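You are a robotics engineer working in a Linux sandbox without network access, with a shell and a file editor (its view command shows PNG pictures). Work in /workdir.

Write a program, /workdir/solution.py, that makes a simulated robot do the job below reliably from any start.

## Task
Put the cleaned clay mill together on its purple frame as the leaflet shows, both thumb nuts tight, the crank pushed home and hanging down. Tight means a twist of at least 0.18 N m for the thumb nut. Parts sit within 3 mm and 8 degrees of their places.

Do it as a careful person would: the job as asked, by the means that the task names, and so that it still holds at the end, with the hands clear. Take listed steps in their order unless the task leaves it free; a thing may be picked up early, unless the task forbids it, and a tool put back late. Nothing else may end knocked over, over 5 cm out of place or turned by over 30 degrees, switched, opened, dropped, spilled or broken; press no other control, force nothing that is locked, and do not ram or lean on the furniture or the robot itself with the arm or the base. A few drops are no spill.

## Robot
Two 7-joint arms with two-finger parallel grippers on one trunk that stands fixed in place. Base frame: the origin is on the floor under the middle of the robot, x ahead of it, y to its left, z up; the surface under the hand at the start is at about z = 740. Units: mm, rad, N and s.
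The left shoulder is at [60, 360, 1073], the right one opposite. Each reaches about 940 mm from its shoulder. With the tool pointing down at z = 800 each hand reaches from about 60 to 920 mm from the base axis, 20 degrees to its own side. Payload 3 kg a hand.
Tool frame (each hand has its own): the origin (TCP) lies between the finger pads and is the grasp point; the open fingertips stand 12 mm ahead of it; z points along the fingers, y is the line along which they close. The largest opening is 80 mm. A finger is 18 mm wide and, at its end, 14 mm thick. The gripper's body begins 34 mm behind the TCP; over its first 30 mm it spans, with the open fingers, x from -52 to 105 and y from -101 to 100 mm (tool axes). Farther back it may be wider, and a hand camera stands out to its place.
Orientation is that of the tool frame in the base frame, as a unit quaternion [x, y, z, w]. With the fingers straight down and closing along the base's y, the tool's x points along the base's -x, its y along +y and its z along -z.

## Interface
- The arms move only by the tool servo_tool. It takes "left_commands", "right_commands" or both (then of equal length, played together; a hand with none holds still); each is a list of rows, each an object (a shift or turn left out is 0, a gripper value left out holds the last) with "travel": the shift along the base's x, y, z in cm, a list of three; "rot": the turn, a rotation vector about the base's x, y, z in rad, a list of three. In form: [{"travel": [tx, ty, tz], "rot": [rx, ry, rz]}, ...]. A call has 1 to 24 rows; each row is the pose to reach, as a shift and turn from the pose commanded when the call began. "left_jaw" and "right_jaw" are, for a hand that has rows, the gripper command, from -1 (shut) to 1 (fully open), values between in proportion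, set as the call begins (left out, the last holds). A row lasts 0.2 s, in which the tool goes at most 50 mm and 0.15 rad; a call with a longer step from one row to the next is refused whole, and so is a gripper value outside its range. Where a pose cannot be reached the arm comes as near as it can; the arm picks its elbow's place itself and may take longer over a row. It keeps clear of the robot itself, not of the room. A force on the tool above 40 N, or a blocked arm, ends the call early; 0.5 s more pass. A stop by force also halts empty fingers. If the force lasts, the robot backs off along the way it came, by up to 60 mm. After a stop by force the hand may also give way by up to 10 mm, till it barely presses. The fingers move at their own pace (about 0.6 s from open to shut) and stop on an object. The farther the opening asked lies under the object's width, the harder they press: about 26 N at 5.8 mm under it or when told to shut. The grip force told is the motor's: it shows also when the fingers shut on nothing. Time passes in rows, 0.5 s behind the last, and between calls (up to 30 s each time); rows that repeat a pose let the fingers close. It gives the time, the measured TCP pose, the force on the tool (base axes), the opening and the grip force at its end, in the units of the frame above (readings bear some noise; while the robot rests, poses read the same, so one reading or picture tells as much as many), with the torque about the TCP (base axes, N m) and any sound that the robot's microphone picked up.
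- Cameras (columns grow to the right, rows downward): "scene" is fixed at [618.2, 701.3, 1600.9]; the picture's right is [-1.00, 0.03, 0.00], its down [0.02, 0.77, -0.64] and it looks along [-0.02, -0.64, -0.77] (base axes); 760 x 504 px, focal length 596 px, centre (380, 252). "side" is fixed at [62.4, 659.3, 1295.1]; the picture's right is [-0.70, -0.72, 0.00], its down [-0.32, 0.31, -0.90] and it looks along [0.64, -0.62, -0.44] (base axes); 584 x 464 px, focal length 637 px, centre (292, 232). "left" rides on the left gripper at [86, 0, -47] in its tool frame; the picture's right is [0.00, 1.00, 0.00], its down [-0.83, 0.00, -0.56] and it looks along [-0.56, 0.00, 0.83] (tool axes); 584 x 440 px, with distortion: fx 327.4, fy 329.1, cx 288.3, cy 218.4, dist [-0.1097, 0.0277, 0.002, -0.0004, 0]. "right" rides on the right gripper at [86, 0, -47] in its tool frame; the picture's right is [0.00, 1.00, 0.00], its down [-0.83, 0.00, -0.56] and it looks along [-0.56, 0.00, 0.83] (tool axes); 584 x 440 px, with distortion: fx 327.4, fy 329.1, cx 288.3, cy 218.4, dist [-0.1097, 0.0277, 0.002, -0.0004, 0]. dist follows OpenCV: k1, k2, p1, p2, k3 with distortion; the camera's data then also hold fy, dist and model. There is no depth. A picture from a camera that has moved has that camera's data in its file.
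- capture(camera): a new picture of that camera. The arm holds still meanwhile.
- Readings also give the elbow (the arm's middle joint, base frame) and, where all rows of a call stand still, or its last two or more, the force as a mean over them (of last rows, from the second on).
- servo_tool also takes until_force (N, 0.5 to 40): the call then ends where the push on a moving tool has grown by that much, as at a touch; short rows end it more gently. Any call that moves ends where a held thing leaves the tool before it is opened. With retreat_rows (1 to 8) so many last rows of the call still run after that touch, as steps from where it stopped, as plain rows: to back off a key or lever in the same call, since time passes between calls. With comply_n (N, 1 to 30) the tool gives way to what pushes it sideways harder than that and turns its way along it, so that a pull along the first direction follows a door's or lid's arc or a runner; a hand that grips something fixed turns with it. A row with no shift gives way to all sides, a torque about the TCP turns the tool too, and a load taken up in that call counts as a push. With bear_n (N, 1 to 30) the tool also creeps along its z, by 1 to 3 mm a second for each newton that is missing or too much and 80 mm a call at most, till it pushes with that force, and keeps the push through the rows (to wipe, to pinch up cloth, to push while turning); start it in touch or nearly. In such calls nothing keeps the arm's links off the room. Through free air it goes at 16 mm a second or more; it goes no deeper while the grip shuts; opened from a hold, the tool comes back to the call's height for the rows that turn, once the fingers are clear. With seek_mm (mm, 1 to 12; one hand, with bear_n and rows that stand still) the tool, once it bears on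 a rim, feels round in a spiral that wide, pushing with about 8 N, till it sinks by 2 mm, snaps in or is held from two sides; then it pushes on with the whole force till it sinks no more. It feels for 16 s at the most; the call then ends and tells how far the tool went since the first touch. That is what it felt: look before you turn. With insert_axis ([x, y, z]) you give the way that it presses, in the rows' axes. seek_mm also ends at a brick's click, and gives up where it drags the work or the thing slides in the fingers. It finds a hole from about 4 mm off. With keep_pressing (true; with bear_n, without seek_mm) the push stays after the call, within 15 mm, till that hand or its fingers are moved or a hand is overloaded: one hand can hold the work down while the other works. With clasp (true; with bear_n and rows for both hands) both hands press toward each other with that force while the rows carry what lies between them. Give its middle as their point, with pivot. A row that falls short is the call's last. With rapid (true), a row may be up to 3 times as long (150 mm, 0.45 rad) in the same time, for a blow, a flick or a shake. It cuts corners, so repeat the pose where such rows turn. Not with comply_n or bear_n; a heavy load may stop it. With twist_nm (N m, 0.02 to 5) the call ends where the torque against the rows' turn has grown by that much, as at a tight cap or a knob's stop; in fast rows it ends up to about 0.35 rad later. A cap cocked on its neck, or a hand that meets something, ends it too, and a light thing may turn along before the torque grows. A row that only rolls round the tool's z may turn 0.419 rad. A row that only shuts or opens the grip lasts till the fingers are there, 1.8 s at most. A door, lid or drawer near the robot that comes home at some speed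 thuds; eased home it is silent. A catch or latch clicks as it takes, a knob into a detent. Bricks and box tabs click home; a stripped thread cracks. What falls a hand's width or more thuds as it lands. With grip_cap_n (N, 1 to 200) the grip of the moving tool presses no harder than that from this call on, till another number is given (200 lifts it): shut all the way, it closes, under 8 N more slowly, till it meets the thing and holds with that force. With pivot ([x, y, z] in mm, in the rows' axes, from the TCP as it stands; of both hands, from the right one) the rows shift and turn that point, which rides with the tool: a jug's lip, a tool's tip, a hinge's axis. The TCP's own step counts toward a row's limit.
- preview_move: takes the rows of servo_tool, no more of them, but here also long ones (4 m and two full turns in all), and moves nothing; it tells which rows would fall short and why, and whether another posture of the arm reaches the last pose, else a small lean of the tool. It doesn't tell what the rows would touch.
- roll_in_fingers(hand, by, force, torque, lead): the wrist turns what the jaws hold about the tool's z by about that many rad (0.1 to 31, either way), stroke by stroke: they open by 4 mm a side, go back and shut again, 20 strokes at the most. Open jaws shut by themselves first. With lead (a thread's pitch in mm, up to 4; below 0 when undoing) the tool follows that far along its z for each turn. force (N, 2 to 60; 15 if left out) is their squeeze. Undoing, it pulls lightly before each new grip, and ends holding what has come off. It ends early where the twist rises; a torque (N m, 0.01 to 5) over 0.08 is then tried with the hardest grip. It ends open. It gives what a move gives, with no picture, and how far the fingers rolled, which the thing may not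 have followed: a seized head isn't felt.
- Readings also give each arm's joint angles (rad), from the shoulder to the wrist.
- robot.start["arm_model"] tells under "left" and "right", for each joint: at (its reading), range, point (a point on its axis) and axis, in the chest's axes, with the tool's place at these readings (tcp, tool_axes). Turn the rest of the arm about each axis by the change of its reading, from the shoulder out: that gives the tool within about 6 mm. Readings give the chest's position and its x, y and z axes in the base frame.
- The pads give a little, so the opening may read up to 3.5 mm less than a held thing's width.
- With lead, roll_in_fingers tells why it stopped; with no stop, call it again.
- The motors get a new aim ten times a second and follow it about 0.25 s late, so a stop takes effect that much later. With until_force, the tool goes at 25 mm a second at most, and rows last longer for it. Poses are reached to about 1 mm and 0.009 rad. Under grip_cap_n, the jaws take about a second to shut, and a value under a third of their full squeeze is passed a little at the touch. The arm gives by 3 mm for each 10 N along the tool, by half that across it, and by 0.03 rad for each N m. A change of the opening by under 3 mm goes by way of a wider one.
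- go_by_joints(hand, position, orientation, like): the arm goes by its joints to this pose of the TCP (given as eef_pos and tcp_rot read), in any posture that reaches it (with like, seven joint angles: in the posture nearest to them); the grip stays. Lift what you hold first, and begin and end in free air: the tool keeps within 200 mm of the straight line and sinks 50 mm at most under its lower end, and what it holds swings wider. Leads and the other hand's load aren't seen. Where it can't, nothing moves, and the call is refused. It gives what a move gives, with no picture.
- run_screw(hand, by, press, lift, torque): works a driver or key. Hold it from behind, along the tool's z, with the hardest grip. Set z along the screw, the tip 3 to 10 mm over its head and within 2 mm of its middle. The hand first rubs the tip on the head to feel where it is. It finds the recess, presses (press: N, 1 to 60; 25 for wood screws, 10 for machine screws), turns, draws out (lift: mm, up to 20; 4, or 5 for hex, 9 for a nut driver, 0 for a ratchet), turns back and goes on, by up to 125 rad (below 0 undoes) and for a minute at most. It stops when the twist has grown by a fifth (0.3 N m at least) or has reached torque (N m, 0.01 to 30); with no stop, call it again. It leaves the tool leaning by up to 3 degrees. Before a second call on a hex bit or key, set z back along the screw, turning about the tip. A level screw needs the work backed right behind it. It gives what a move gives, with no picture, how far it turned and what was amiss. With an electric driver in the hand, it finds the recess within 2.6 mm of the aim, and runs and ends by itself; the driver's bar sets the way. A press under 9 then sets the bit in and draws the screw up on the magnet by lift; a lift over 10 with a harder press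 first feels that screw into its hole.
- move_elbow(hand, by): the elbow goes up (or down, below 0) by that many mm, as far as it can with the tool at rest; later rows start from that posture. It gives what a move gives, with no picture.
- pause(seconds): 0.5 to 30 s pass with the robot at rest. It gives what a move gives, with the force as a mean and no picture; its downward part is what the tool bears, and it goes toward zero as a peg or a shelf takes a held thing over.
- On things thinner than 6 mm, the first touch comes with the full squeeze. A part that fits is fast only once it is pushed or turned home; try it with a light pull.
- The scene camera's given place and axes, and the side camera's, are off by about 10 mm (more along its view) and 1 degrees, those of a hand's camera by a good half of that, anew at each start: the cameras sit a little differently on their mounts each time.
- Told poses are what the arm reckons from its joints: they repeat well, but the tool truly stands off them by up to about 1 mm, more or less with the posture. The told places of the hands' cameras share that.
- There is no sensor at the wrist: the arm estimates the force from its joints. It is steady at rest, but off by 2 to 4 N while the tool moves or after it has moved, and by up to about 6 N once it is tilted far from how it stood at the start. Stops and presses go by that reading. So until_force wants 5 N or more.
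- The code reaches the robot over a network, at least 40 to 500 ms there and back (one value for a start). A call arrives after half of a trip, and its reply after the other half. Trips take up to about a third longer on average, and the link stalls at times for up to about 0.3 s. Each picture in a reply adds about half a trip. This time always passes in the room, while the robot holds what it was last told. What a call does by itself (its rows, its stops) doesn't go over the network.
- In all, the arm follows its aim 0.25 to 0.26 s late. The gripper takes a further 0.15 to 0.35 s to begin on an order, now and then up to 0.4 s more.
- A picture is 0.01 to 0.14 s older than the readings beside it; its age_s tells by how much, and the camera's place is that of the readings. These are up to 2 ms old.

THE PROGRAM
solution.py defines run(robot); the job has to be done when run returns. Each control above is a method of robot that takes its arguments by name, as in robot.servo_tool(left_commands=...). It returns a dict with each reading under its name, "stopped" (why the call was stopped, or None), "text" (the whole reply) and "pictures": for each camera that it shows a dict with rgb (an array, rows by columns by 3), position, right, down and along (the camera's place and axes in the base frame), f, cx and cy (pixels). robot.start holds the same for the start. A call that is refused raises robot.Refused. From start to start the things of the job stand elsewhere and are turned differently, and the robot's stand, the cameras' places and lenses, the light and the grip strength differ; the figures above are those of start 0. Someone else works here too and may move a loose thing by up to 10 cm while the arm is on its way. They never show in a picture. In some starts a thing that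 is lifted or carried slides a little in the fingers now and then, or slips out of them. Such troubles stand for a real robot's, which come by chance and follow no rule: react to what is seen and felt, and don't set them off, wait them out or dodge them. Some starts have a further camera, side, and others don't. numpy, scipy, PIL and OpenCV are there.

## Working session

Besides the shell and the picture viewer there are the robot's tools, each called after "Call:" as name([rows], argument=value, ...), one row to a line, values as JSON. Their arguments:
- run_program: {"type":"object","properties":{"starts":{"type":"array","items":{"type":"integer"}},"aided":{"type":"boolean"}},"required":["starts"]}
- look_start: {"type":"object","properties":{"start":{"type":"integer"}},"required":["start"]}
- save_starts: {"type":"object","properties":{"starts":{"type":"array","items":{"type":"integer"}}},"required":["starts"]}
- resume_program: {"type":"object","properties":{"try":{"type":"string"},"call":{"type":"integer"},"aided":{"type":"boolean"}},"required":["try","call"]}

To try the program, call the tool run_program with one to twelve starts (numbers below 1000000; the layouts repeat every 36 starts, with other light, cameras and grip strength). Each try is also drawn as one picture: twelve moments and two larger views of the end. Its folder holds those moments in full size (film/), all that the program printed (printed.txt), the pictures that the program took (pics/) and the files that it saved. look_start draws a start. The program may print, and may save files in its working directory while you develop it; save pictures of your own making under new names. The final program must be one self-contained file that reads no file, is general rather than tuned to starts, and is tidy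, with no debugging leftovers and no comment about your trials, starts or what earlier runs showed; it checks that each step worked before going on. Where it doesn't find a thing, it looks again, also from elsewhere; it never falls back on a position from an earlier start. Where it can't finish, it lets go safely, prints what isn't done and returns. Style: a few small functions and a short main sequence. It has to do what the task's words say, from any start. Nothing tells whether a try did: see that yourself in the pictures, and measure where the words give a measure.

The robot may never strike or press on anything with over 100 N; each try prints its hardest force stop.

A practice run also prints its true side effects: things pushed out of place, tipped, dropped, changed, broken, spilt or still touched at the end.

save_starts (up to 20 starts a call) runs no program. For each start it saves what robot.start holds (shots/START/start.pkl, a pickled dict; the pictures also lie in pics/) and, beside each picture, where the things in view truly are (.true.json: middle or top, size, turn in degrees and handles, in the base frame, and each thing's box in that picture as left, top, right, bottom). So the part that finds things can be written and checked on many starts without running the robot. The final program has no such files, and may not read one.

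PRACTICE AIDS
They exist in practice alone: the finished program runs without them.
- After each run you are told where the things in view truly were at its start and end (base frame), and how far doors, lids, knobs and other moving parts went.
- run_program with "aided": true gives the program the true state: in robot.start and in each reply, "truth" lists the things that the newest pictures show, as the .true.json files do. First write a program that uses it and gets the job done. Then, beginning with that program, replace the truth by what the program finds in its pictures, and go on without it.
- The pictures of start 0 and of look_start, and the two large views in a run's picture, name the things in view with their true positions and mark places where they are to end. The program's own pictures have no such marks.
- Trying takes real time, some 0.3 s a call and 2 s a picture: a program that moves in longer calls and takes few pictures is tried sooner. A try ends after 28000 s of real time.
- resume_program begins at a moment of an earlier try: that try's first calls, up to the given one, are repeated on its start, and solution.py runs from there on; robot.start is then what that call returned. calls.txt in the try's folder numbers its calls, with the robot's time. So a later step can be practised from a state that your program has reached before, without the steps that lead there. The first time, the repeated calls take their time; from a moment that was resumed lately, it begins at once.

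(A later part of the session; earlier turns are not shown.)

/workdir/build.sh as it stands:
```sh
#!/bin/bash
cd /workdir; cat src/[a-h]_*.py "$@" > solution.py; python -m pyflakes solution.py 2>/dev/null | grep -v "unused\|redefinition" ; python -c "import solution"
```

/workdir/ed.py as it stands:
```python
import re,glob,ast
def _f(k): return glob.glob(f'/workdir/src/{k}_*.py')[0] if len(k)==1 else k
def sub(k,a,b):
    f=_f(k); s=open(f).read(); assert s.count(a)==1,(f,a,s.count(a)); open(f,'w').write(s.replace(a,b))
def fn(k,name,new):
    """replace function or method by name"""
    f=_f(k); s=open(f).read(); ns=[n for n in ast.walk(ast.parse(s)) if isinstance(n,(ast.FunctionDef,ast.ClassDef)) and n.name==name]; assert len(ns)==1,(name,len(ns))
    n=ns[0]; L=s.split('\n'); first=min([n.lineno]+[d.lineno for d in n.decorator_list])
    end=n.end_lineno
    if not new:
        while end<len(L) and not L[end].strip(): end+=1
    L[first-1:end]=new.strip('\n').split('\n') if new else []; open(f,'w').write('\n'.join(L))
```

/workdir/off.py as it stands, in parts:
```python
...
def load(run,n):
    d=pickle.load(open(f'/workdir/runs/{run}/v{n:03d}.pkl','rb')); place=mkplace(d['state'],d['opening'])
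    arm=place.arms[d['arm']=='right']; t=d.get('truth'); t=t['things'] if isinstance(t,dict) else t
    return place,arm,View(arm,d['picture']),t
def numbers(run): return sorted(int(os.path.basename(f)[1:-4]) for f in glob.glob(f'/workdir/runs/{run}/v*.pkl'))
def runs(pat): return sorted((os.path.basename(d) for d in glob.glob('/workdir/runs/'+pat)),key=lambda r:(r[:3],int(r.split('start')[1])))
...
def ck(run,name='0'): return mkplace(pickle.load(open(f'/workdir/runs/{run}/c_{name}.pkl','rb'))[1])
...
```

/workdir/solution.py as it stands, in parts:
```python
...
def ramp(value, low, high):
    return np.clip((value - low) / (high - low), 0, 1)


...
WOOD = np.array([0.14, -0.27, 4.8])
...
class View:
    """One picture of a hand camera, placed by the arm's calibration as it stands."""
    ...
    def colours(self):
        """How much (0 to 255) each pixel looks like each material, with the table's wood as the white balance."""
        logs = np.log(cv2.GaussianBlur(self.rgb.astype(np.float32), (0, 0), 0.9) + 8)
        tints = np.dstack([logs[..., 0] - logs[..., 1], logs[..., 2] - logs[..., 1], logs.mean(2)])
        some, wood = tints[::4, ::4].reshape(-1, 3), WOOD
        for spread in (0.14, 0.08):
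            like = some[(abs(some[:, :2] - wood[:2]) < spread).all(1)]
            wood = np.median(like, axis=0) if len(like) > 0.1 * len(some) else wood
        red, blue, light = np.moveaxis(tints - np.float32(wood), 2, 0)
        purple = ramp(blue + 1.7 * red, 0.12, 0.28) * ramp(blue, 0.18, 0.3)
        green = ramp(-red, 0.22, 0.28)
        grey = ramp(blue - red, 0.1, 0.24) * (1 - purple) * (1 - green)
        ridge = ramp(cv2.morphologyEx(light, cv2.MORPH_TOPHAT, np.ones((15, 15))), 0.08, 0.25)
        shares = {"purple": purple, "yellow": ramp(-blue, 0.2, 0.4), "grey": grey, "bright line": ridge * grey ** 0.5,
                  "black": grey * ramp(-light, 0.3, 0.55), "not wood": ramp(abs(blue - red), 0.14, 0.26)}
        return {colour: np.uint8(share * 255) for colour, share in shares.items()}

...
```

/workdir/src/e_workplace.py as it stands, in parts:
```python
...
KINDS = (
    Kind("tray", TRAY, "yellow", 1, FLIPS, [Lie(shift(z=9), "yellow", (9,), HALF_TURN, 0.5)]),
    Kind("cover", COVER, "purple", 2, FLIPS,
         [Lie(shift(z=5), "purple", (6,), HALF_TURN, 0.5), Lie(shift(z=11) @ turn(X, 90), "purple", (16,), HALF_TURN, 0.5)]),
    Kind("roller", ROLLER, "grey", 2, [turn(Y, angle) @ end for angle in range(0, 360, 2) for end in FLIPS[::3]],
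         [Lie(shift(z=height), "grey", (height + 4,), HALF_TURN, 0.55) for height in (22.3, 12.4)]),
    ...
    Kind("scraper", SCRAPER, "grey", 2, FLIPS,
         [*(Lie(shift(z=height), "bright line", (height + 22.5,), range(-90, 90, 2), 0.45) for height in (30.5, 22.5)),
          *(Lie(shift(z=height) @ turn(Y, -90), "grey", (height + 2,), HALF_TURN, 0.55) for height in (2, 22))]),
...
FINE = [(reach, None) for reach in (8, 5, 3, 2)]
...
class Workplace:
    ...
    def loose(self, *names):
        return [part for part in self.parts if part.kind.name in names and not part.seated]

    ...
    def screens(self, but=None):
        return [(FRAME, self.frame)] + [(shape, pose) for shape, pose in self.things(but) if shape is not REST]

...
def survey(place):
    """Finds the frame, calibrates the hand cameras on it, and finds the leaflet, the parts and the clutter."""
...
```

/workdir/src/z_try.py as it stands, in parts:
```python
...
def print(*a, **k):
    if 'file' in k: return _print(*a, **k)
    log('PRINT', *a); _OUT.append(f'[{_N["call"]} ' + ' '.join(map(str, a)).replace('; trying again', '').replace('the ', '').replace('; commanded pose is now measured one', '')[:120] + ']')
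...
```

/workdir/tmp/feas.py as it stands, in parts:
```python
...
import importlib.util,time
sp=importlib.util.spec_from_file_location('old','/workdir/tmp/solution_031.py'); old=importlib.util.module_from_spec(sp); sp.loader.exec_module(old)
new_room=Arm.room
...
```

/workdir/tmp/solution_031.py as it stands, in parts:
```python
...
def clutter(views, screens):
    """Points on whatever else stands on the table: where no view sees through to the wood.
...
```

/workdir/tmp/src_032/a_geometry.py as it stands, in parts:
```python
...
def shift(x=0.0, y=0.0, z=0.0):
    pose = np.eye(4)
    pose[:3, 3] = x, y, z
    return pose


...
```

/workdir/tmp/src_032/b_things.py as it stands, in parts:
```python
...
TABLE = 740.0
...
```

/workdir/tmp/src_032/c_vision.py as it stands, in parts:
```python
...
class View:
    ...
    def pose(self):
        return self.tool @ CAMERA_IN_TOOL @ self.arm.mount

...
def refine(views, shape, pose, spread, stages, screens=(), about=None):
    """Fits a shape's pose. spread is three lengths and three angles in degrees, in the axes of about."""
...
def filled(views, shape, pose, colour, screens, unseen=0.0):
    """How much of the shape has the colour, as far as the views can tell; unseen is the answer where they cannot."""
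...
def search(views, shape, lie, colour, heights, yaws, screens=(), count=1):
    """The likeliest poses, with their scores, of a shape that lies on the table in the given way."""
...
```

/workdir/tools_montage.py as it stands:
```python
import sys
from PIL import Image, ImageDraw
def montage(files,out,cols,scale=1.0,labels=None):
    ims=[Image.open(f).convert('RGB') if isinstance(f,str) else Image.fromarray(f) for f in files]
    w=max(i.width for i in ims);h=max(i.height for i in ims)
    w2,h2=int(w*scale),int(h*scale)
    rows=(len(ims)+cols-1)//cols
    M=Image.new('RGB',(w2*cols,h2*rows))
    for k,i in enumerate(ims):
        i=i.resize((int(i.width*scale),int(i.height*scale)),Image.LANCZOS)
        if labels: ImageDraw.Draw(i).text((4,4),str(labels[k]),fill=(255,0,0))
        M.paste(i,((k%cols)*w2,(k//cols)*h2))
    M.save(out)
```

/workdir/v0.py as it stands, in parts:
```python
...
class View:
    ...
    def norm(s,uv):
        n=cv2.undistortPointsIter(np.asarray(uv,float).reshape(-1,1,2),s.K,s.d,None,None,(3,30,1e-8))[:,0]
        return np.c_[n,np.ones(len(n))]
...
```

View /workdir/tmp/a.png

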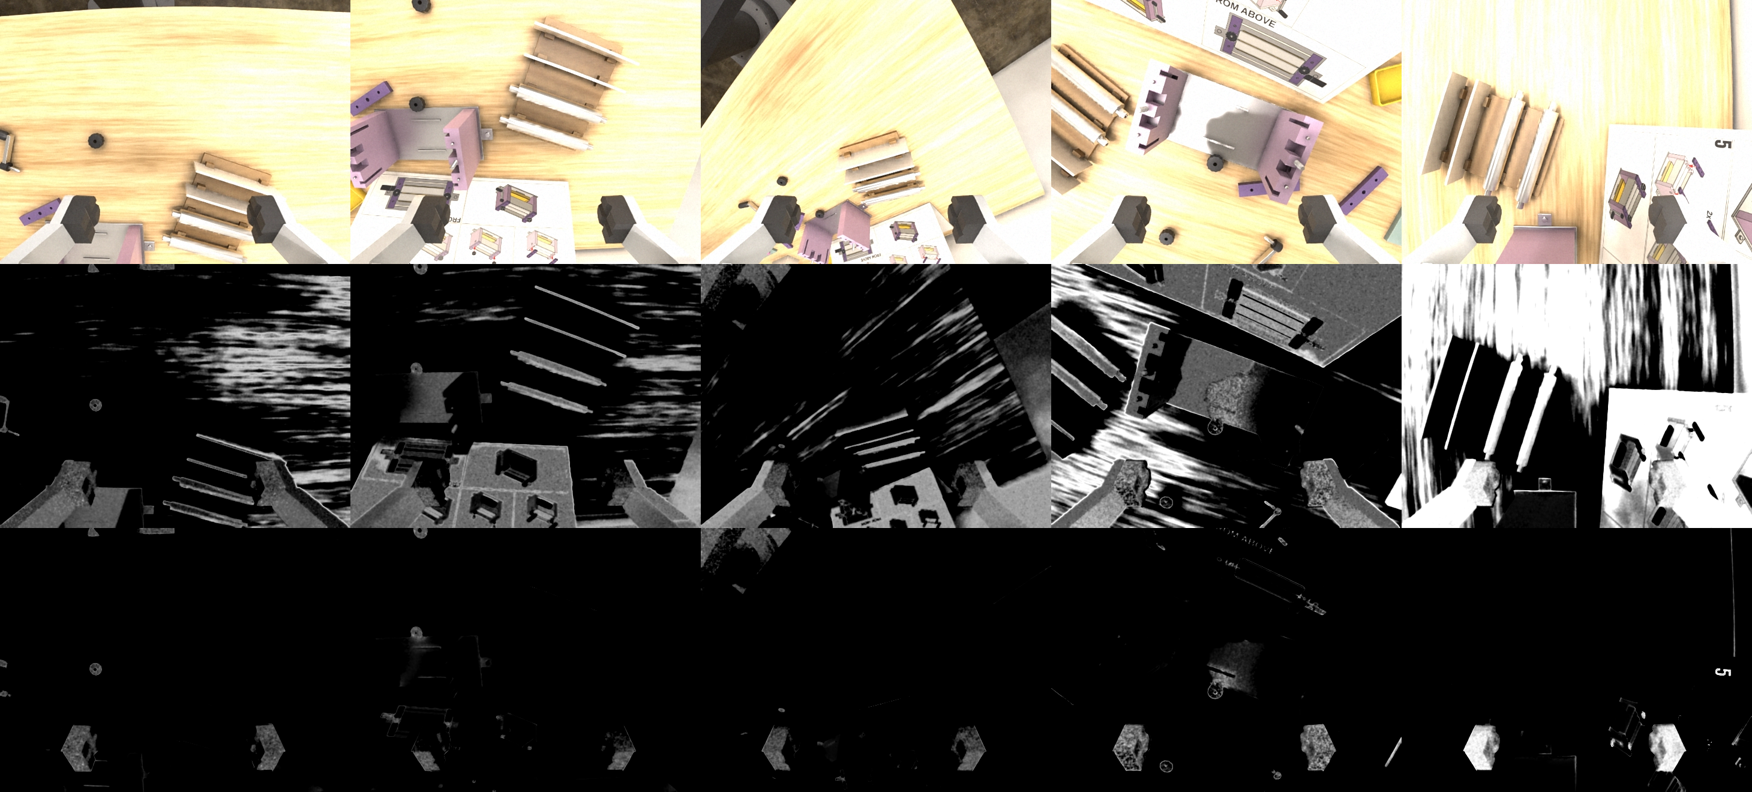

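```bash
cd /workdir && cat > tmp/x.py <<'E'
from off import *
seen={}
for r in runs('0*'):
    s=int(r.split('start')[1].split('_')[0]) if r.split('start')[1].isdigit() else None
    if s is None or not os.path.exists(f'runs/{r}/v030.pkl') or not os.path.exists(f'runs/{r}/v020.pkl') : continue
    o=[]
    for n in (20,30):
        rgb=np.asarray(pickle.load(open(f'runs/{r}/v{n:03d}.pkl','rb'))['picture']['rgb']); o.append(((rgb[...,0]>=250).mean().round(2),np.median(rgb.reshape(-1,3),0).astype(int).tolist()))
    seen[s]=(r,o)
L=sorted(((o[0],o[1],r,i) for r,oo in seen.values() for i,o in enumerate(oo)),key=lambda x:(-x[1][0],-x[0]))
print(len(L))
for x in L[:14]+L[-6:]: print(float(x[0]),*x[1:])
E
python - < tmp/x.py; ls shots | wc -l
```

```text
240
0.74 [254, 253, 218] 032_start428 0
0.17 [216, 187, 140] 020_start128 0
0.0 [201, 176, 137] 018_start7 0
0.0 [201, 184, 149] 026_start220 0
0.01 [199, 179, 142] 025_start199 0
0.01 [195, 165, 122] 016_start12 0
0.0 [195, 179, 139] 032_start422 0
0.0 [193, 165, 122] 028_start290 0
0.0 [187, 165, 132] 021_start138 0
0.0 [183, 164, 133] 026_start229 0
0.0 [181, 162, 124] 027_start267 0
0.0 [181, 164, 132] 030_start365 0
0.0 [179, 156, 119] 020_start126 0
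0.0 [179, 152, 119] 025_start192 0
0.0 [99, 93, 75] 017_start27 1
0.0 [98, 90, 73] 019_start5 1
0.0 [96, 82, 63] 022_start137 1
0.0 [96, 87, 65] 030_start341 1
0.0 [90, 83, 65] 018_start35 1
0.0 [90, 77, 58] 031_start417 1
36
```

Call:
save_starts(starts=[1000,1001,1002,1003,1004,1005,1006,1007,1008,1009,1010,1011,1012,1013,1014,1015,1016,1017,1018,428])

```text
shots/1000: start.pkl, pics/000_scene.true.json, pics/000_right.true.json, pics/000_left.true.json, pics/000_side.true.json
shots/1001: start.pkl, pics/000_scene.true.json, pics/000_right.true.json, pics/000_left.true.json, pics/000_side.true.json
shots/1002: start.pkl, pics/000_scene.true.json, pics/000_right.true.json, pics/000_left.true.json, pics/000_side.true.json
shots/1003: start.pkl, pics/000_scene.true.json, pics/000_right.true.json, pics/000_left.true.json, pics/000_side.true.json
shots/1004: start.pkl, pics/000_scene.true.json, pics/000_right.true.json, pics/000_left.true.json, pics/000_side.true.json
shots/1005: start.pkl, pics/000_scene.true.json, pics/000_right.true.json, pics/000_left.true.json, pics/000_side.true.json
shots/1006: start.pkl, pics/000_scene.true.json, pics/000_right.true.json, pics/000_left.true.json, pics/000_side.true.json
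shots/1007: start.pkl, pics/000_scene.true.json, pics/000_right.true.json, pics/000_left.true.json, pics/000_side.true.json
shots/1008: start.pkl, pics/000_scene.true.json, pics/000_right.true.json, pics/000_left.true.json, pics/000_side.true.json
shots/1009: start.pkl, pics/000_scene.true.json, pics/000_right.true.json, pics/000_left.true.json, pics/000_side.true.json
shots/1010: start.pkl, pics/000_scene.true.json, pics/000_right.true.json, pics/000_left.true.json, pics/000_side.true.json
shots/1011: start.pkl, pics/000_scene.true.json, pics/000_right.true.json, pics/000_left.true.json, pics/000_side.true.json
shots/1012: start.pkl, pics/000_scene.true.json, pics/000_right.true.json, pics/000_left.true.json, pics/000_side.true.json
shots/1013: start.pkl, pics/000_scene.true.json, pics/000_right.true.json, pics/000_left.true.json, pics/000_side.true.json
shots/1014: start.pkl, pics/000_scene.true.json, pics/000_right.true.json, pics/000_left.true.json, pics/000_side.true.json
shots/1015: start.pkl, pics/000_scene.true.json, pics/000_right.true.json, pics/000_left.true.json, pics/000_side.true.json
shots/1016: start.pkl, pics/000_scene.true.json, pics/000_right.true.json, pics/000_left.true.json, pics/000_side.true.json
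shots/1017: start.pkl, pics/000_scene.true.json, pics/000_right.true.json, pics/000_left.true.json, pics/000_side.true.json
shots/1018: start.pkl, pics/000_scene.true.json, pics/000_right.true.json, pics/000_left.true.json, pics/000_side.true.json
shots/428: start.pkl, pics/000_scene.true.json, pics/000_right.true.json, pics/000_left.true.json, pics/000_side.true.json
```

```bash
cd /workdir; ls shots | wc -l; ls shots/1000 shots/1000/pics
```

```text
56
shots/1000:
pics
start.pkl

shots/1000/pics:
000_left.json
000_left.png
000_left.true.json
000_right.json
000_right.png
000_right.true.json
000_scene.json
000_scene.png
000_scene.true.json
000_side.json
000_side.png
000_side.true.json
```

```bash
cd /workdir && cat > tmp/x.py <<'E'
from off import *
from PIL import Image
rows=[]
for d in glob.glob('shots/*'):
    st=pickle.load(open(d+'/start.pkl','rb'))
    for c in ('left','right'):
        rgb=np.asarray(st['pictures'][c]['rgb']); rows.append((np.median(rgb.reshape(-1,3),0).astype(int).tolist(),float((rgb[...,0]>=250).mean().round(2)),d,c))
rows.sort()
for r in rows[:4]+rows[-6:]: print(r)
st=pickle.load(open('shots/428/start.pkl','rb')); print({k:v for k,v in st['pictures']['left'].items() if k!='rgb'})
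run='032_start428'
o=[]
for n in numbers(run)[:90]:
    d=pickle.load(open(f'/workdir/runs/{run}/v{n:03d}.pkl','rb'))
    if d['arm']=='left': rgb=np.asarray(d['picture']['rgb']); o.append((n,int(np.median(rgb[...,2])),int(100*(rgb[...,0]>=250).mean())))
print(o)
E
python - < tmp/x.py
```

```text
([95, 90, 76], 0.0, 'shots/21', 'right')
([105, 96, 78], 0.0, 'shots/5', 'right')
([105, 100, 81], 0.0, 'shots/27', 'right')
([107, 94, 72], 0.0, 'shots/1008', 'right')
([174, 155, 122], 0.0, 'shots/26', 'left')
([174, 157, 124], 0.0, 'shots/25', 'right')
([179, 150, 108], 0.0, 'shots/1005', 'right')
([185, 157, 115], 0.0, 'shots/12', 'left')
([187, 168, 137], 0.0, 'shots/7', 'left')
([254, 252, 203], 0.67, 'shots/428', 'left')
{'position': array([ 502.2,  364.5, 1138.8]), 'right': array([-0.,  1., -0.]), 'down': array([0.8, 0. , 0.6]), 'along': array([ 0.6,  0. , -0.8]), 'f': 327.4, 'cx': 288.3, 'cy': 218.4, 'fy': 329.1, 'dist': array([-0.1,  0. ,  0. , -0. ,  0. ]), 'model': 'radial', 'age_s': 0.04}
[(2, 186, 73), (4, 194, 64), (6, 199, 70), (14, 166, 47), (16, 182, 57), (18, 185, 64), (20, 218, 74), (22, 185, 64), (59, 163, 68), (64, 152, 55), (70, 145, 51), (75, 139, 36), (81, 195, 70), (83, 190, 73), (85, 180, 64), (87, 163, 48), (89, 171, 65), (94, 157, 58), (100, 179, 56), (102, 184, 63), (104, 181, 63), (106, 174, 52), (108, 152, 46), (113, 129, 28), (120, 186, 72), (125, 166, 64), (128, 161, 50), (130, 164, 51), (137, 147, 32), (157, 192, 69), (159, 169, 59), (161, 180, 67), (164, 168, 53), (167, 186, 74), (169, 181, 58), (179, 178, 58), (181, 166, 54), (184, 174, 59), (187, 171, 51), (190, 182, 65), (192, 166, 57), (194, 161, 52), (196, 160, 45), (198, 134, 25), (203, 147, 30), (206, 167, 42), (208, 153, 31), (211, 158, 36), (216, 167, 54), (232, 172, 67), (234, 173,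 54), (242, 186, 82), (246, 199, 61), (248, 190, 61), (250, 195, 63), (252, 169, 54), (260, 177, 55), (263, 178, 64), (266, 174, 60), (269, 181, 57), (272, 205, 79), (274, 181, 59), (286, 186, 63), (289, 192, 70)]
```

```bash
cd /workdir && python - <<'E'
from ed import *
sub('c','''        """How much (0 to 255) each pixel looks like each material, with the table's wood as the white balance."""
        logs = np.log(cv2.GaussianBlur(self.rgb.astype(np.float32), (0, 0), 0.9) + 8)
        tints = np.dstack([logs[..., 0] - logs[..., 1], logs[..., 2] - logs[..., 1], logs.mean(2)])
        some, wood = tints[::4, ::4].reshape(-1, 3), WOOD
''','''        """How much (0 to 255) each pixel looks like each material, with the table's wood as the white balance.

        Burnt-out channels are filled in from the others, so that overexposed wood does not pass for steel.
        """
        smooth = cv2.GaussianBlur(self.rgb.astype(np.float32), (0, 0), 0.9)
        logs, burnt = np.log(smooth + 8), np.moveaxis(ramp(smooth, 242, 250), 2, 0)
        tints = np.dstack([logs[..., 0] - logs[..., 1], logs[..., 2] - logs[..., 1], logs.mean(2)])
        some, wood = tints[burnt[0] == 0][::13], WOOD
''')
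sub('c','''        purple = ramp(blue + 1.7''','''        blue -= np.maximum(blue, 0) * burnt[1] * (1 - burnt[2])
        red += np.maximum(-0.55 * blue - red, 0) * burnt[0]
        purple = ramp(blue + 1.7''')
E
./build.sh; grep -n "def ramp" -A3 solution.py; cat > tmp/x.py <<'E'
from off import *
from PIL import Image
run='032_start428'
place=ck(run)
rows=[]
for n in (2,4,6,18,20):
    d=pickle.load(open(f'/workdir/runs/{run}/v{n:03d}.pkl','rb')); a=place.arms[d['arm']=='right']; v=View(a,d['picture'])
    rows.append(np.vstack([v.rgb]+[np.dstack([v.colours[c]]*3) for c in ('grey','bright line')]+[np.dstack([v.colours[c] for c in ('purple','yellow','black')])]))
im=Image.fromarray(np.hstack(rows)); im.resize((im.width*6//10,im.height*6//10)).save('tmp/a.png')
E
python - < tmp/x.py
```

```text
51:def ramp(value, low, high):
52-    return np.clip((value - low) / (high - low), 0, 1)
53-
54-
```

View /workdir/tmp/a.png

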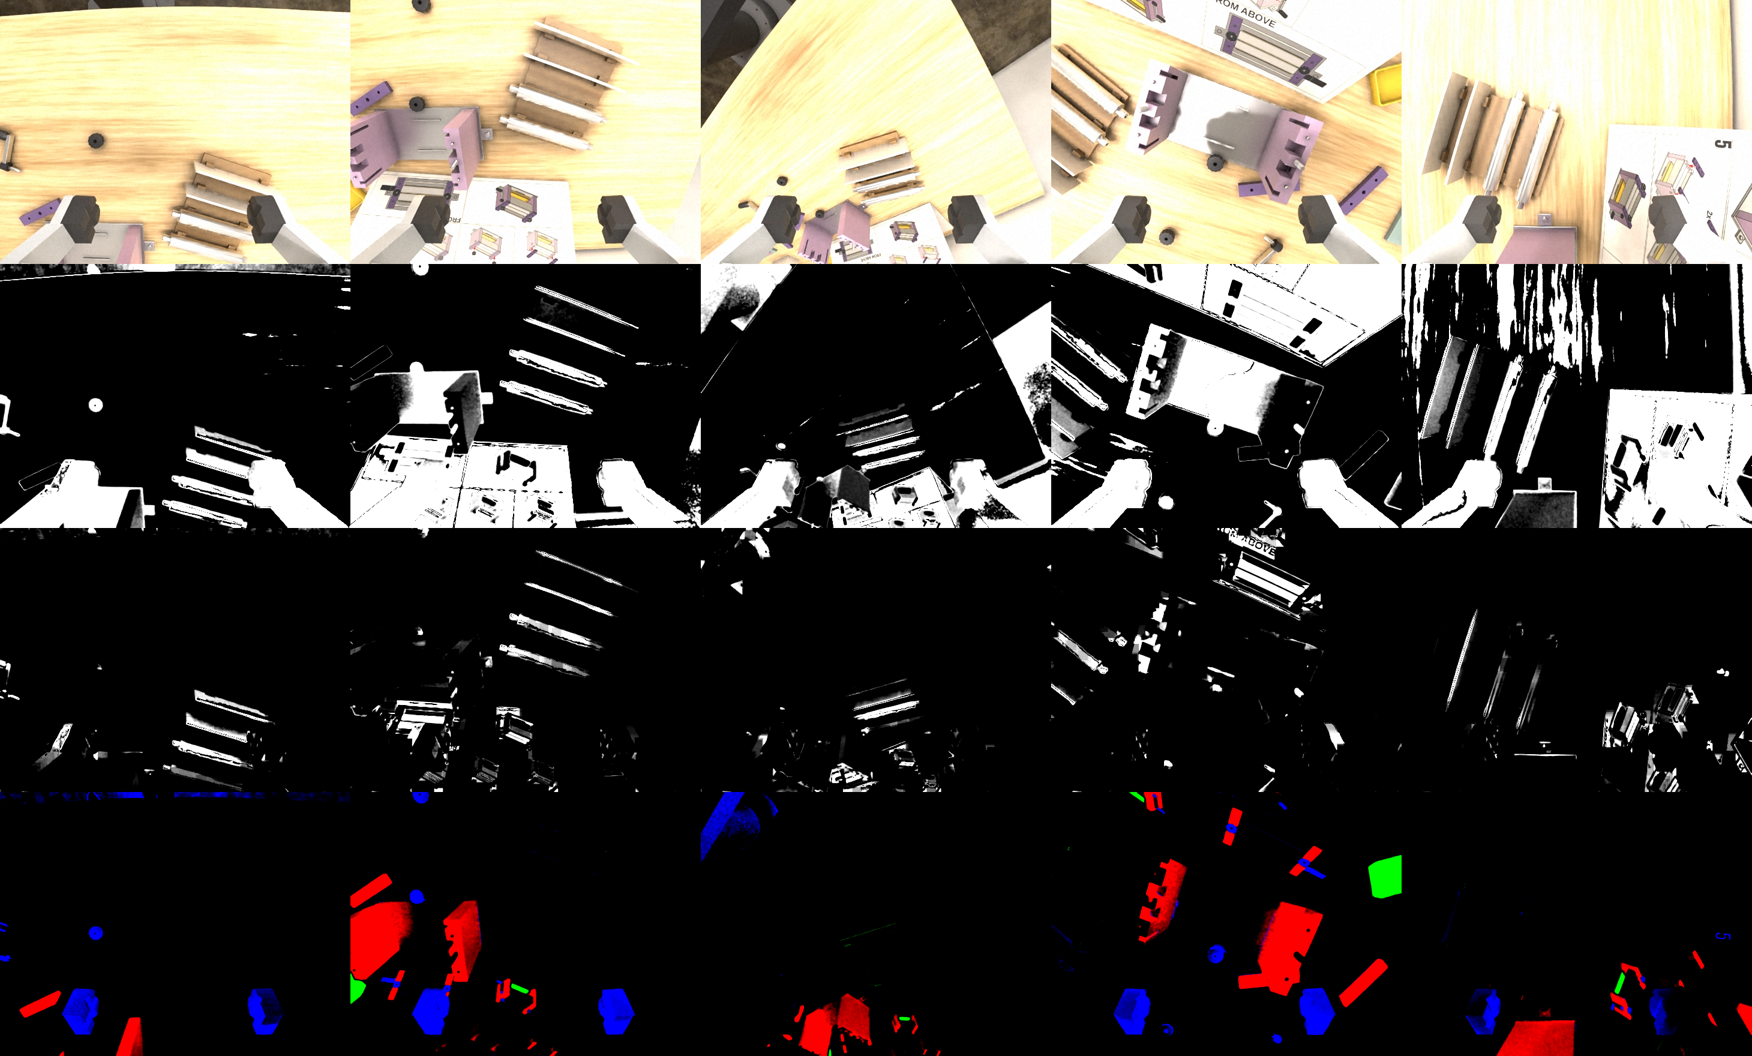

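```bash
cd /workdir && ls runs/032_start428 | grep -v "^v\|^c_" ; ls runs/032_start428/pics | head -5; cat > replay.py <<'E'
from off import *
from PIL import Image
import json
def replay(run,level=None):
    ref=ck(run); pics=[pickle.load(open(f'/workdir/runs/{run}/v{n:03d}.pkl','rb')) for n in numbers(run)[:16]]
    gain={}
    for a in ('left','right'):
        m=np.median([np.median(np.asarray(p['picture']['rgb'])[...,2]) for p in pics if p['arm']==a][:3])
        gain[a]=level/m if level else 1
    def mk(arm,p):
        p=dict(p); p['rgb']=np.uint8(np.clip(np.clip(np.asarray(p['rgb'])*float(gain[arm.name]),0,255)+(np.random.normal(0,1.5,np.shape(p['rgb'])) if level else 0),0,255)); return View(arm,p)
    place=ck(run); bias={a.name:a.bias for a in place.arms}
    for a in place.arms: a.mount,a.frame=np.eye(4),None
    for p in place.parts: p.pose=None
    place.fixed,place.clutter,place.frame=[],np.zeros((0,3)),shift(z=TABLE)
    place.first_views=[]
    for a in place.arms:
        f=f'/workdir/runs/{run}/pics/000_{a.name}'
        if os.path.exists(f+'.png'):
            p=json.load(open(f+'.json')); p['rgb']=np.asarray(Image.open(f+'.png').convert('RGB')); place.first_views.append(mk(a,p))
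    it=iter(pics)
    S_.look_from=lambda arm,poses:[mk(arm,next(it)['picture']) for _ in poses]
    S_.told_bias=lambda views:bias[views[0].arm.name]
    S_.survey(place)
    return place,ref
def report(run,level=None):
    try: place,ref=replay(run,level)
    except Trouble as e: return print(run,level,e)
    o=[]
    for p in place.parts:
        c=[np.linalg.norm((q.pose-p.pose)[:3,3]) for q in ref.loose(p.kind.name) if q.pose is not None and p.pose is not None]
        if p.pose is None or not c or min(c)>2: o.append(f'{p.kind.name}:'+('None' if p.pose is None else f'{min(c+[999]):.0f}@{p.pose[:2,3].round()}'))
    print(run,level,'frame',[round(float(np.linalg.norm((a.frame-b.frame)[:3,3])),1) for a,b in zip(place.arms,ref.arms)],'leaf %.0f'%np.linalg.norm((place.fixed[0][1]-ref.fixed[0][1])[:3,3]),'clut',len(ref.clutter),len(place.clutter),int((cKDTree(ref.clutter).query(place.clutter)[0]>30).sum()),int((cKDTree(place.clutter).query(ref.clutter)[0]>20).sum()),' '.join(o),flush=True)
    return place
E
time python -c "
from replay import *
report('032_start428'); report('032_start429'); report('032_start429',193); report('032_start429',48)"
```

```text
calls.txt
film
film.png
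joints.pkl
log.txt
o034.pkl
o039.pkl
o046.pkl
o051.pkl
o059.pkl
o064.pkl
o070.pkl
o075.pkl
o089.pkl
o094.pkl
o108.pkl
o113.pkl
o120.pkl
o125.pkl
o128.pkl
o130.pkl
o137.pkl
o198.pkl
o203.pkl
o206.pkl
o208.pkl
o211.pkl
o216.pkl
o242.pkl
o255.pkl
o324.pkl
o389.pkl
o404.pkl
o409.pkl
o412.pkl
o414.pkl
o416.pkl
o419.pkl
o424.pkl
o455.pkl
o503.pkl
o568.pkl
o598.pkl
o667.pkl
o672.pkl
o675.pkl
o676.pkl
o678.pkl
o679.pkl
o681.pkl
o682.pkl
o685.pkl
o686.pkl
o695.pkl
o707.pkl
o723.pkl
o752.pkl
o770.pkl
o812.pkl
o825.pkl
pics
printed.txt
solution.py
000_left.json
000_left.png
000_right.json
000_right.png
000_scene.json
032_start428 None frame [0.0, 0.0] leaf 652 clut 2800 4102 3194 1881 roller:999@[697. 281.] roller:999@[643. 300.] scraper:999@[588. 319.] scraper:None nut:168@[477.  78.]
032_start429 None frame [0.0, 0.0] leaf 0 clut 3759 3765 0 0 
032_start429 193 frame [0.1, 0.0] leaf 2 clut 3759 3199 276 1279 nut:None
032_start429 48 frame [0.1, 0.1] leaf 1 clut 3759 3749 0 1 
real	1m17.721s
user	1m17.730s
sys	0m1.811s
```

```bash
cd /workdir && python - <<'E'
from ed import *
sub('replay.py',"gain[a]=level/m if level else 1","gain[a]=level[a=='right']/m if level and level[a=='right'] else 1")
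sub('replay.py',"    S_.survey(place)\n","    _c=clutter\n    def cl(views,s): place.views=views; return _c(views,s)\n    S_.clutter=cl; S_.survey(place)\n")
E
cat > tmp/x.py <<'E'
from replay import *
p=report('032_start428'); print(p.fixed[0][1][:3,3])
k=KINDS[4]; lie=k.lies[0]
for q in p.loose('scraper'): q.pose=None
p.fixed=p.fixed[:1]
for pose,score in search(p.views,k.shape,*lie[:4],p.screens(),3):
    P,s=refine(p.views,k.shape,pose,(5,5,.05,.01,.01,4),FINE[1:],p.screens()); print(pose[:3,3],round(score,2),P[:3,3],round(s,2),round(filled(p.views,k.shape,P,'grey',p.screens()),2))
ims=[top(p)]
for lv in (None,(193,0),(0,193)): ims.append(top(report('032_start429',lv)))
Image.fromarray(np.vstack([np.hstack(ims[:2]),np.hstack(ims[2:])])).save('tmp/a.png')
E
python - < tmp/x.py
```

```text
032_start428 None frame [0.0, 0.0] leaf 652 clut 2800 4102 3194 1881 roller:999@[697. 281.] roller:999@[643. 300.] scraper:999@[588. 319.] scraper:None nut:168@[477.  78.]
[804.3 122.1 743.6]
[588.  320.  770.5] 0.61 [588.2 319.2 770.5] 0.82 0.66
[ 890.  -592.   770.5] 0.34 [ 889.8 -593.5  770.5] 0.21 0.85
[ 916.  -604.   770.5] 0.31 [ 914.7 -605.3  770.5] 0.29 0.87
032_start429 None frame [0.0, 0.0] leaf 0 clut 3759 3765 0 0 
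032_start429 (193, 0) frame [0.1, 0.0] leaf 1 clut 3759 3620 196 464 
032_start429 (0, 193) frame [0.0, 0.0] leaf 1 clut 3759 3333 258 1002 
```

View /workdir/tmp/a.png

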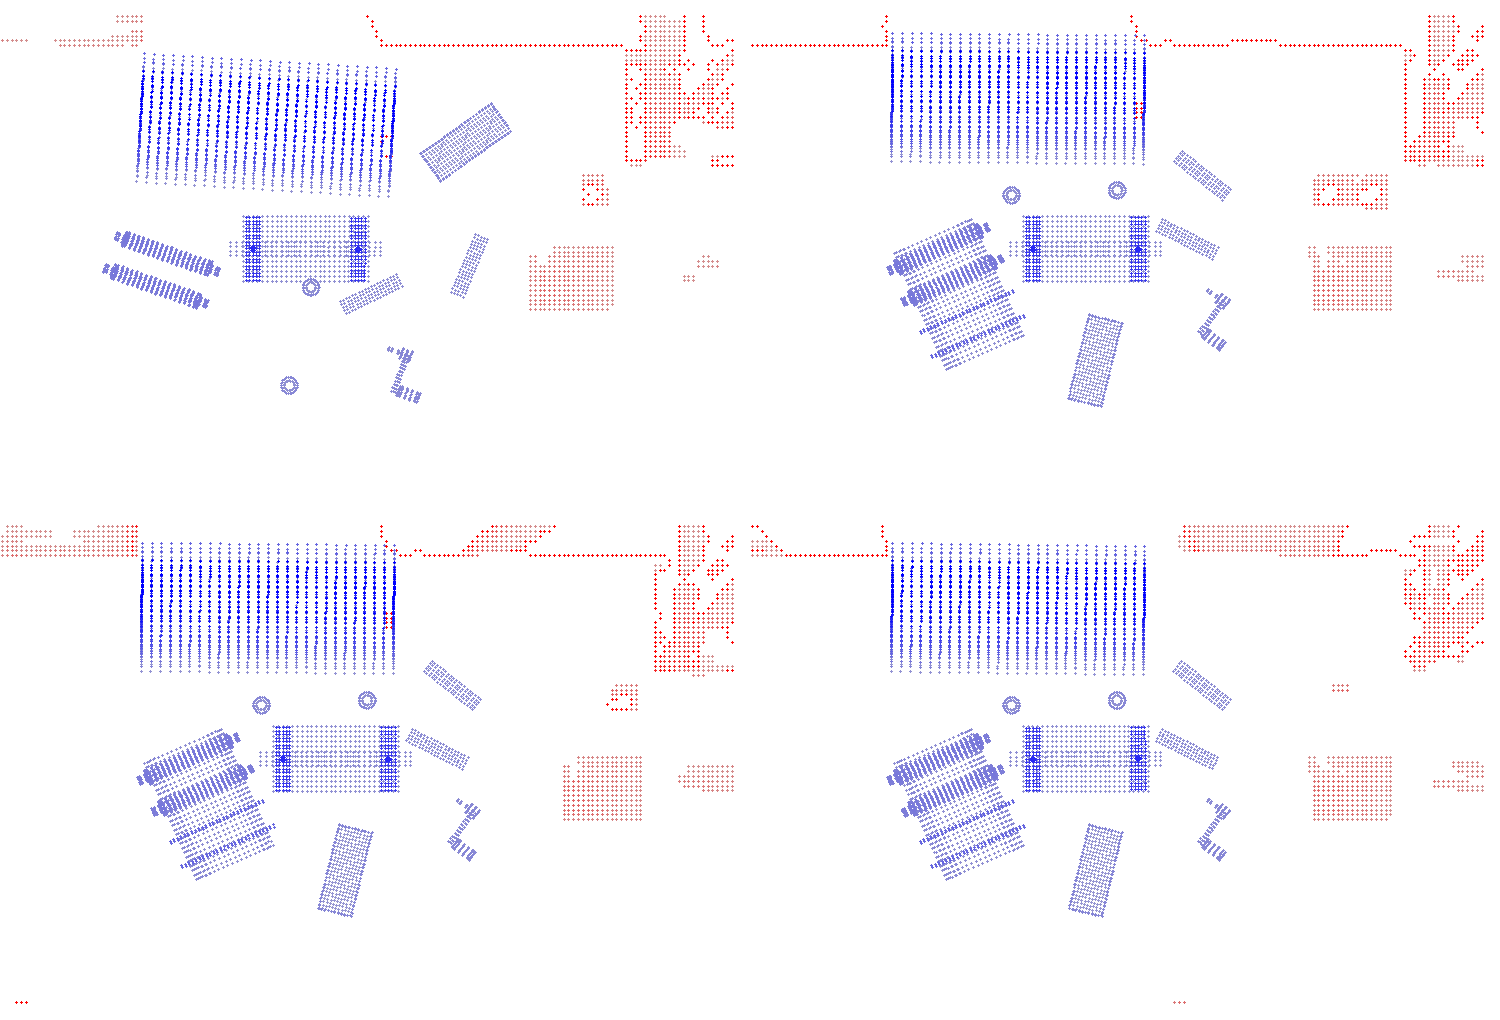

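```bash
cd /workdir && python - <<'E'
from ed import *
sub('c',"ramp(smooth, 242, 250)","ramp(smooth - np.float32([242, 242, 220]), 0, 8)")
E
./build.sh; python - < tmp/x.py
```

```text
032_start428 None frame [0.0, 0.0] leaf 652 clut 2800 4751 3747 1851 roller:999@[697. 281.] roller:999@[643. 300.] scraper:999@[588. 319.] scraper:999@[546. 334.] nut:168@[477.  78.]
[804.3 122.1 743.6]
[588.  320.  770.5] 0.72 [588.2 319.2 770.5] 0.82 0.67
[544.  332.  770.5] 0.42 [545.9 333.9 770.5] 0.77 0.7
[ 890.  -592.   770.5] 0.34 [ 889.8 -593.5  770.5] 0.21 0.85
032_start429 None frame [0.0, 0.0] leaf 0 clut 3759 3765 0 0 
032_start429 (193, 0) frame [0.0, 0.0] leaf 1 clut 3759 3815 138 170 
032_start429 (0, 193) frame [0.0, 0.1] leaf 1 clut 3759 3669 307 459 
```

View /workdir/tmp/a.png

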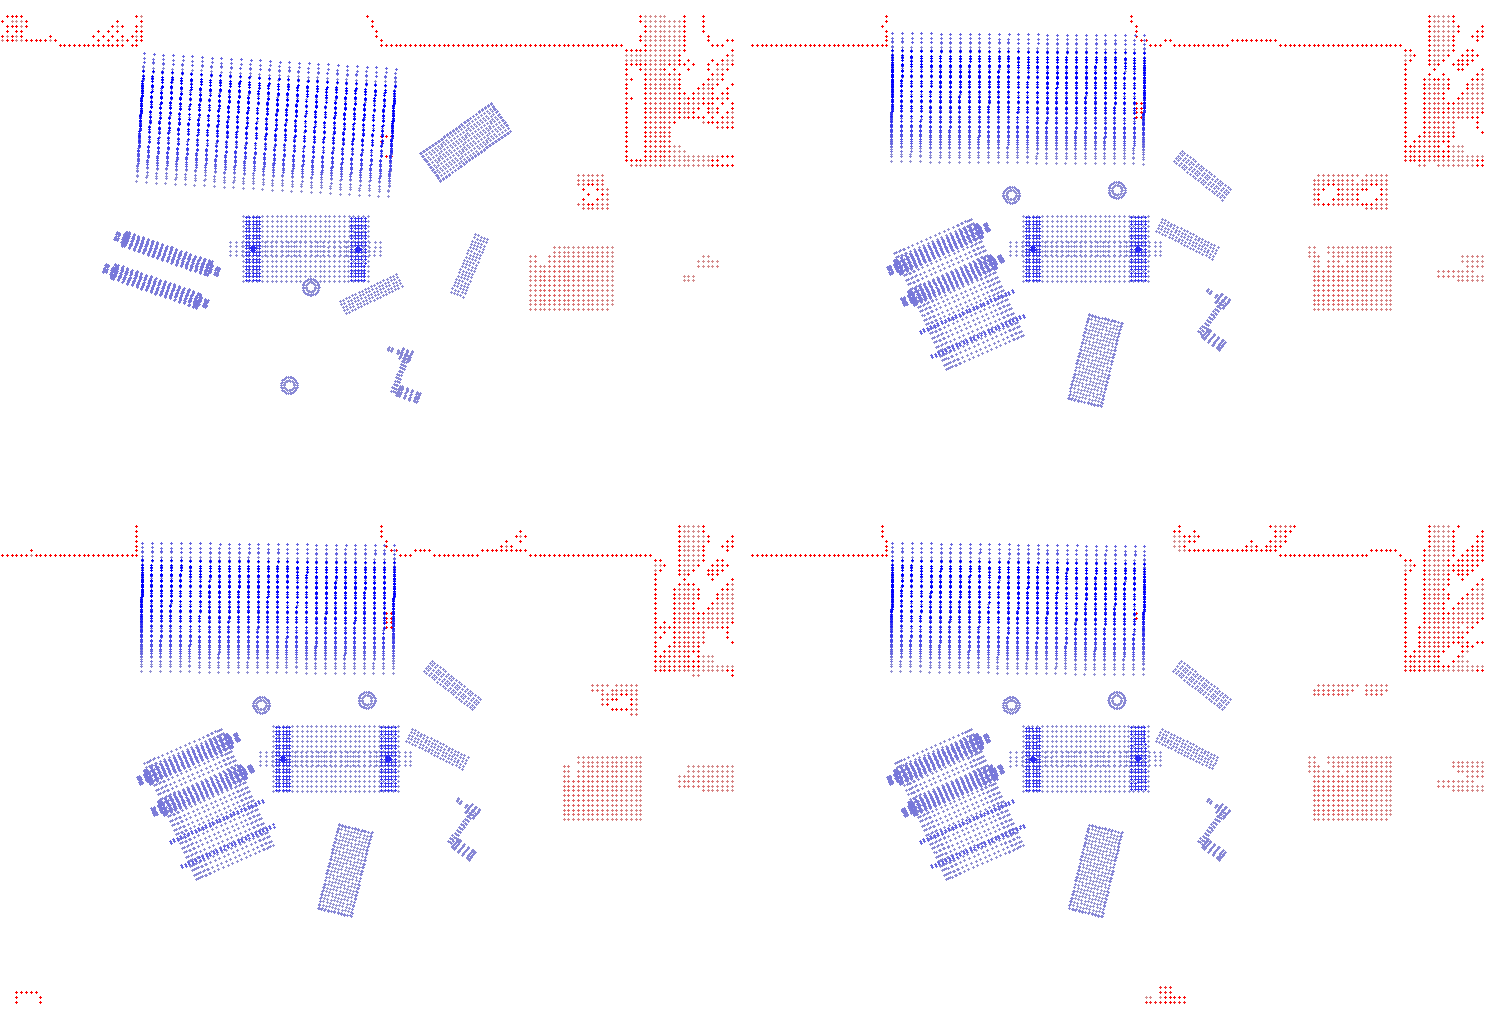

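```bash
cd /workdir && cat > tmp/x.py <<'E'
from replay import *
import importlib.util
sp=importlib.util.spec_from_file_location('old','/workdir/tmp/solution_031.py'); old=importlib.util.module_from_spec(sp); sp.loader.exec_module(old)
R=['020_start128','026_start220','032_start422','025_start199','028_start290','021_start138','032_start421','032_start423','032_start424','032_start425','032_start426','032_start427','030_start341','031_start417']
for r in R[int(os.environ['H'])::2]:
    p=report(r); f=p.frame[:2,3]; hi=p.clutter[p.clutter[:,2]==904]
    print('   pens',[round(np.linalg.norm(hi[:,:2]-f-q,axis=1).min()) for q in ((90,-405),(90,-475))])
for r in R[6+int(os.environ['H']):12:2]:
    for lv in ((193,0),(0,193)): report(r,lv)
E
(H=0 timeout 550 python - < tmp/x.py > tmp/f0.txt 2>&1 &  H=1 timeout 550 python - < tmp/x.py > tmp/f1.txt 2>&1; wait); cat tmp/f0.txt tmp/f1.txt
```

```text
020_start128 None frame [0.0, 0.0] leaf 0 clut 4185 4177 63 0 
   pens [11, 13]
032_start422 None frame [0.0, 0.0] leaf 0 clut 3641 3641 0 0 
   pens [9, 11]
028_start290 None frame [0.0, 0.0] leaf 0 clut 2532 2532 107 0 
   pens [11, 9]
032_start421 None frame [0.0, 0.0] leaf 0 clut 3840 3839 0 0 
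   pens [13, 11]
032_start424 None frame [0.0, 0.0] leaf 0 clut 3705 3737 0 0 
   pens [10, 11]
032_start426 None frame [0.0, 0.0] leaf 0 clut 4255 4255 0 0 
   pens [11, 13]
030_start341 None frame [0.0, 0.0] leaf 0 clut 3789 3789 0 0 
   pens [10, 11]
032_start421 (193, 0) frame [0.1, 0.0] leaf 0 clut 3840 3920 84 1 
032_start421 (0, 193) frame [0.0, 0.0] leaf 0 clut 3840 3655 193 264 
032_start424 (193, 0) frame [0.0, 0.0] leaf 0 clut 3705 4005 195 76 
032_start424 (0, 193) frame [0.0, 0.0] leaf 1 clut 3705 4135 254 12 
032_start426 (193, 0) frame [0.0, 0.0] leaf 0 clut 4255 4352 112 2 scraper:None
032_start426 (0, 193) frame [0.0, 0.0] leaf 0 clut 4255 4223 69 75 
026_start220 None frame [0.0, 0.0] leaf 0 clut 3709 3673 84 0 
   pens [13, 15]
025_start199 None frame [0.0, 0.0] leaf 0 clut 3969 3937 61 0 
   pens [11, 7]
021_start138 None frame [0.0, 0.0] leaf 0 clut 4104 3983 33 10 
   pens [10, 14]
032_start423 None frame [0.0, 0.0] leaf 0 clut 3621 3619 0 0 
   pens [10, 11]
032_start425 None frame [0.0, 0.0] leaf 0 clut 3956 3955 0 0 
   pens [9, 10]
032_start427 None frame [0.0, 0.0] leaf 0 clut 3692 3706 0 0 
   pens [11, 8]
031_start417 None frame [0.0, 0.0] leaf 0 clut 3781 3784 0 0 
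   pens [13, 8]
032_start423 (193, 0) frame [0.0, 0.0] leaf 1 clut 3621 3897 259 1 
032_start423 (0, 193) frame [0.0, 0.1] leaf 0 clut 3621 3892 228 56 
032_start425 (193, 0) frame [0.0, 0.0] leaf 0 clut 3956 3931 5 56 
032_start425 (0, 193) frame [0.0, 0.1] leaf 0 clut 3956 4397 434 56 
032_start427 (193, 0) frame [0.0, 0.0] leaf 1 clut 3692 3741 246 181 
032_start427 (0, 193) frame [0.0, 0.1] leaf 1 clut 3692 3957 426 556 
```

```bash
cd /workdir && python - <<'E'
from ed import *
sub('e',"range(-90, 90, 2), 0.45)","range(-90, 90, 2), 0.38)")
E
./build.sh; python -c "
from replay import *
report('032_start426',(193,0))"; ./build.sh src/y_debug.py src/z_try.py; rm -rf tmp/src_033; cp -r src tmp/src_033
```

```text
032_start426 (193, 0) frame [0.0, 0.0] leaf 0 clut 4255 4337 112 2 
```

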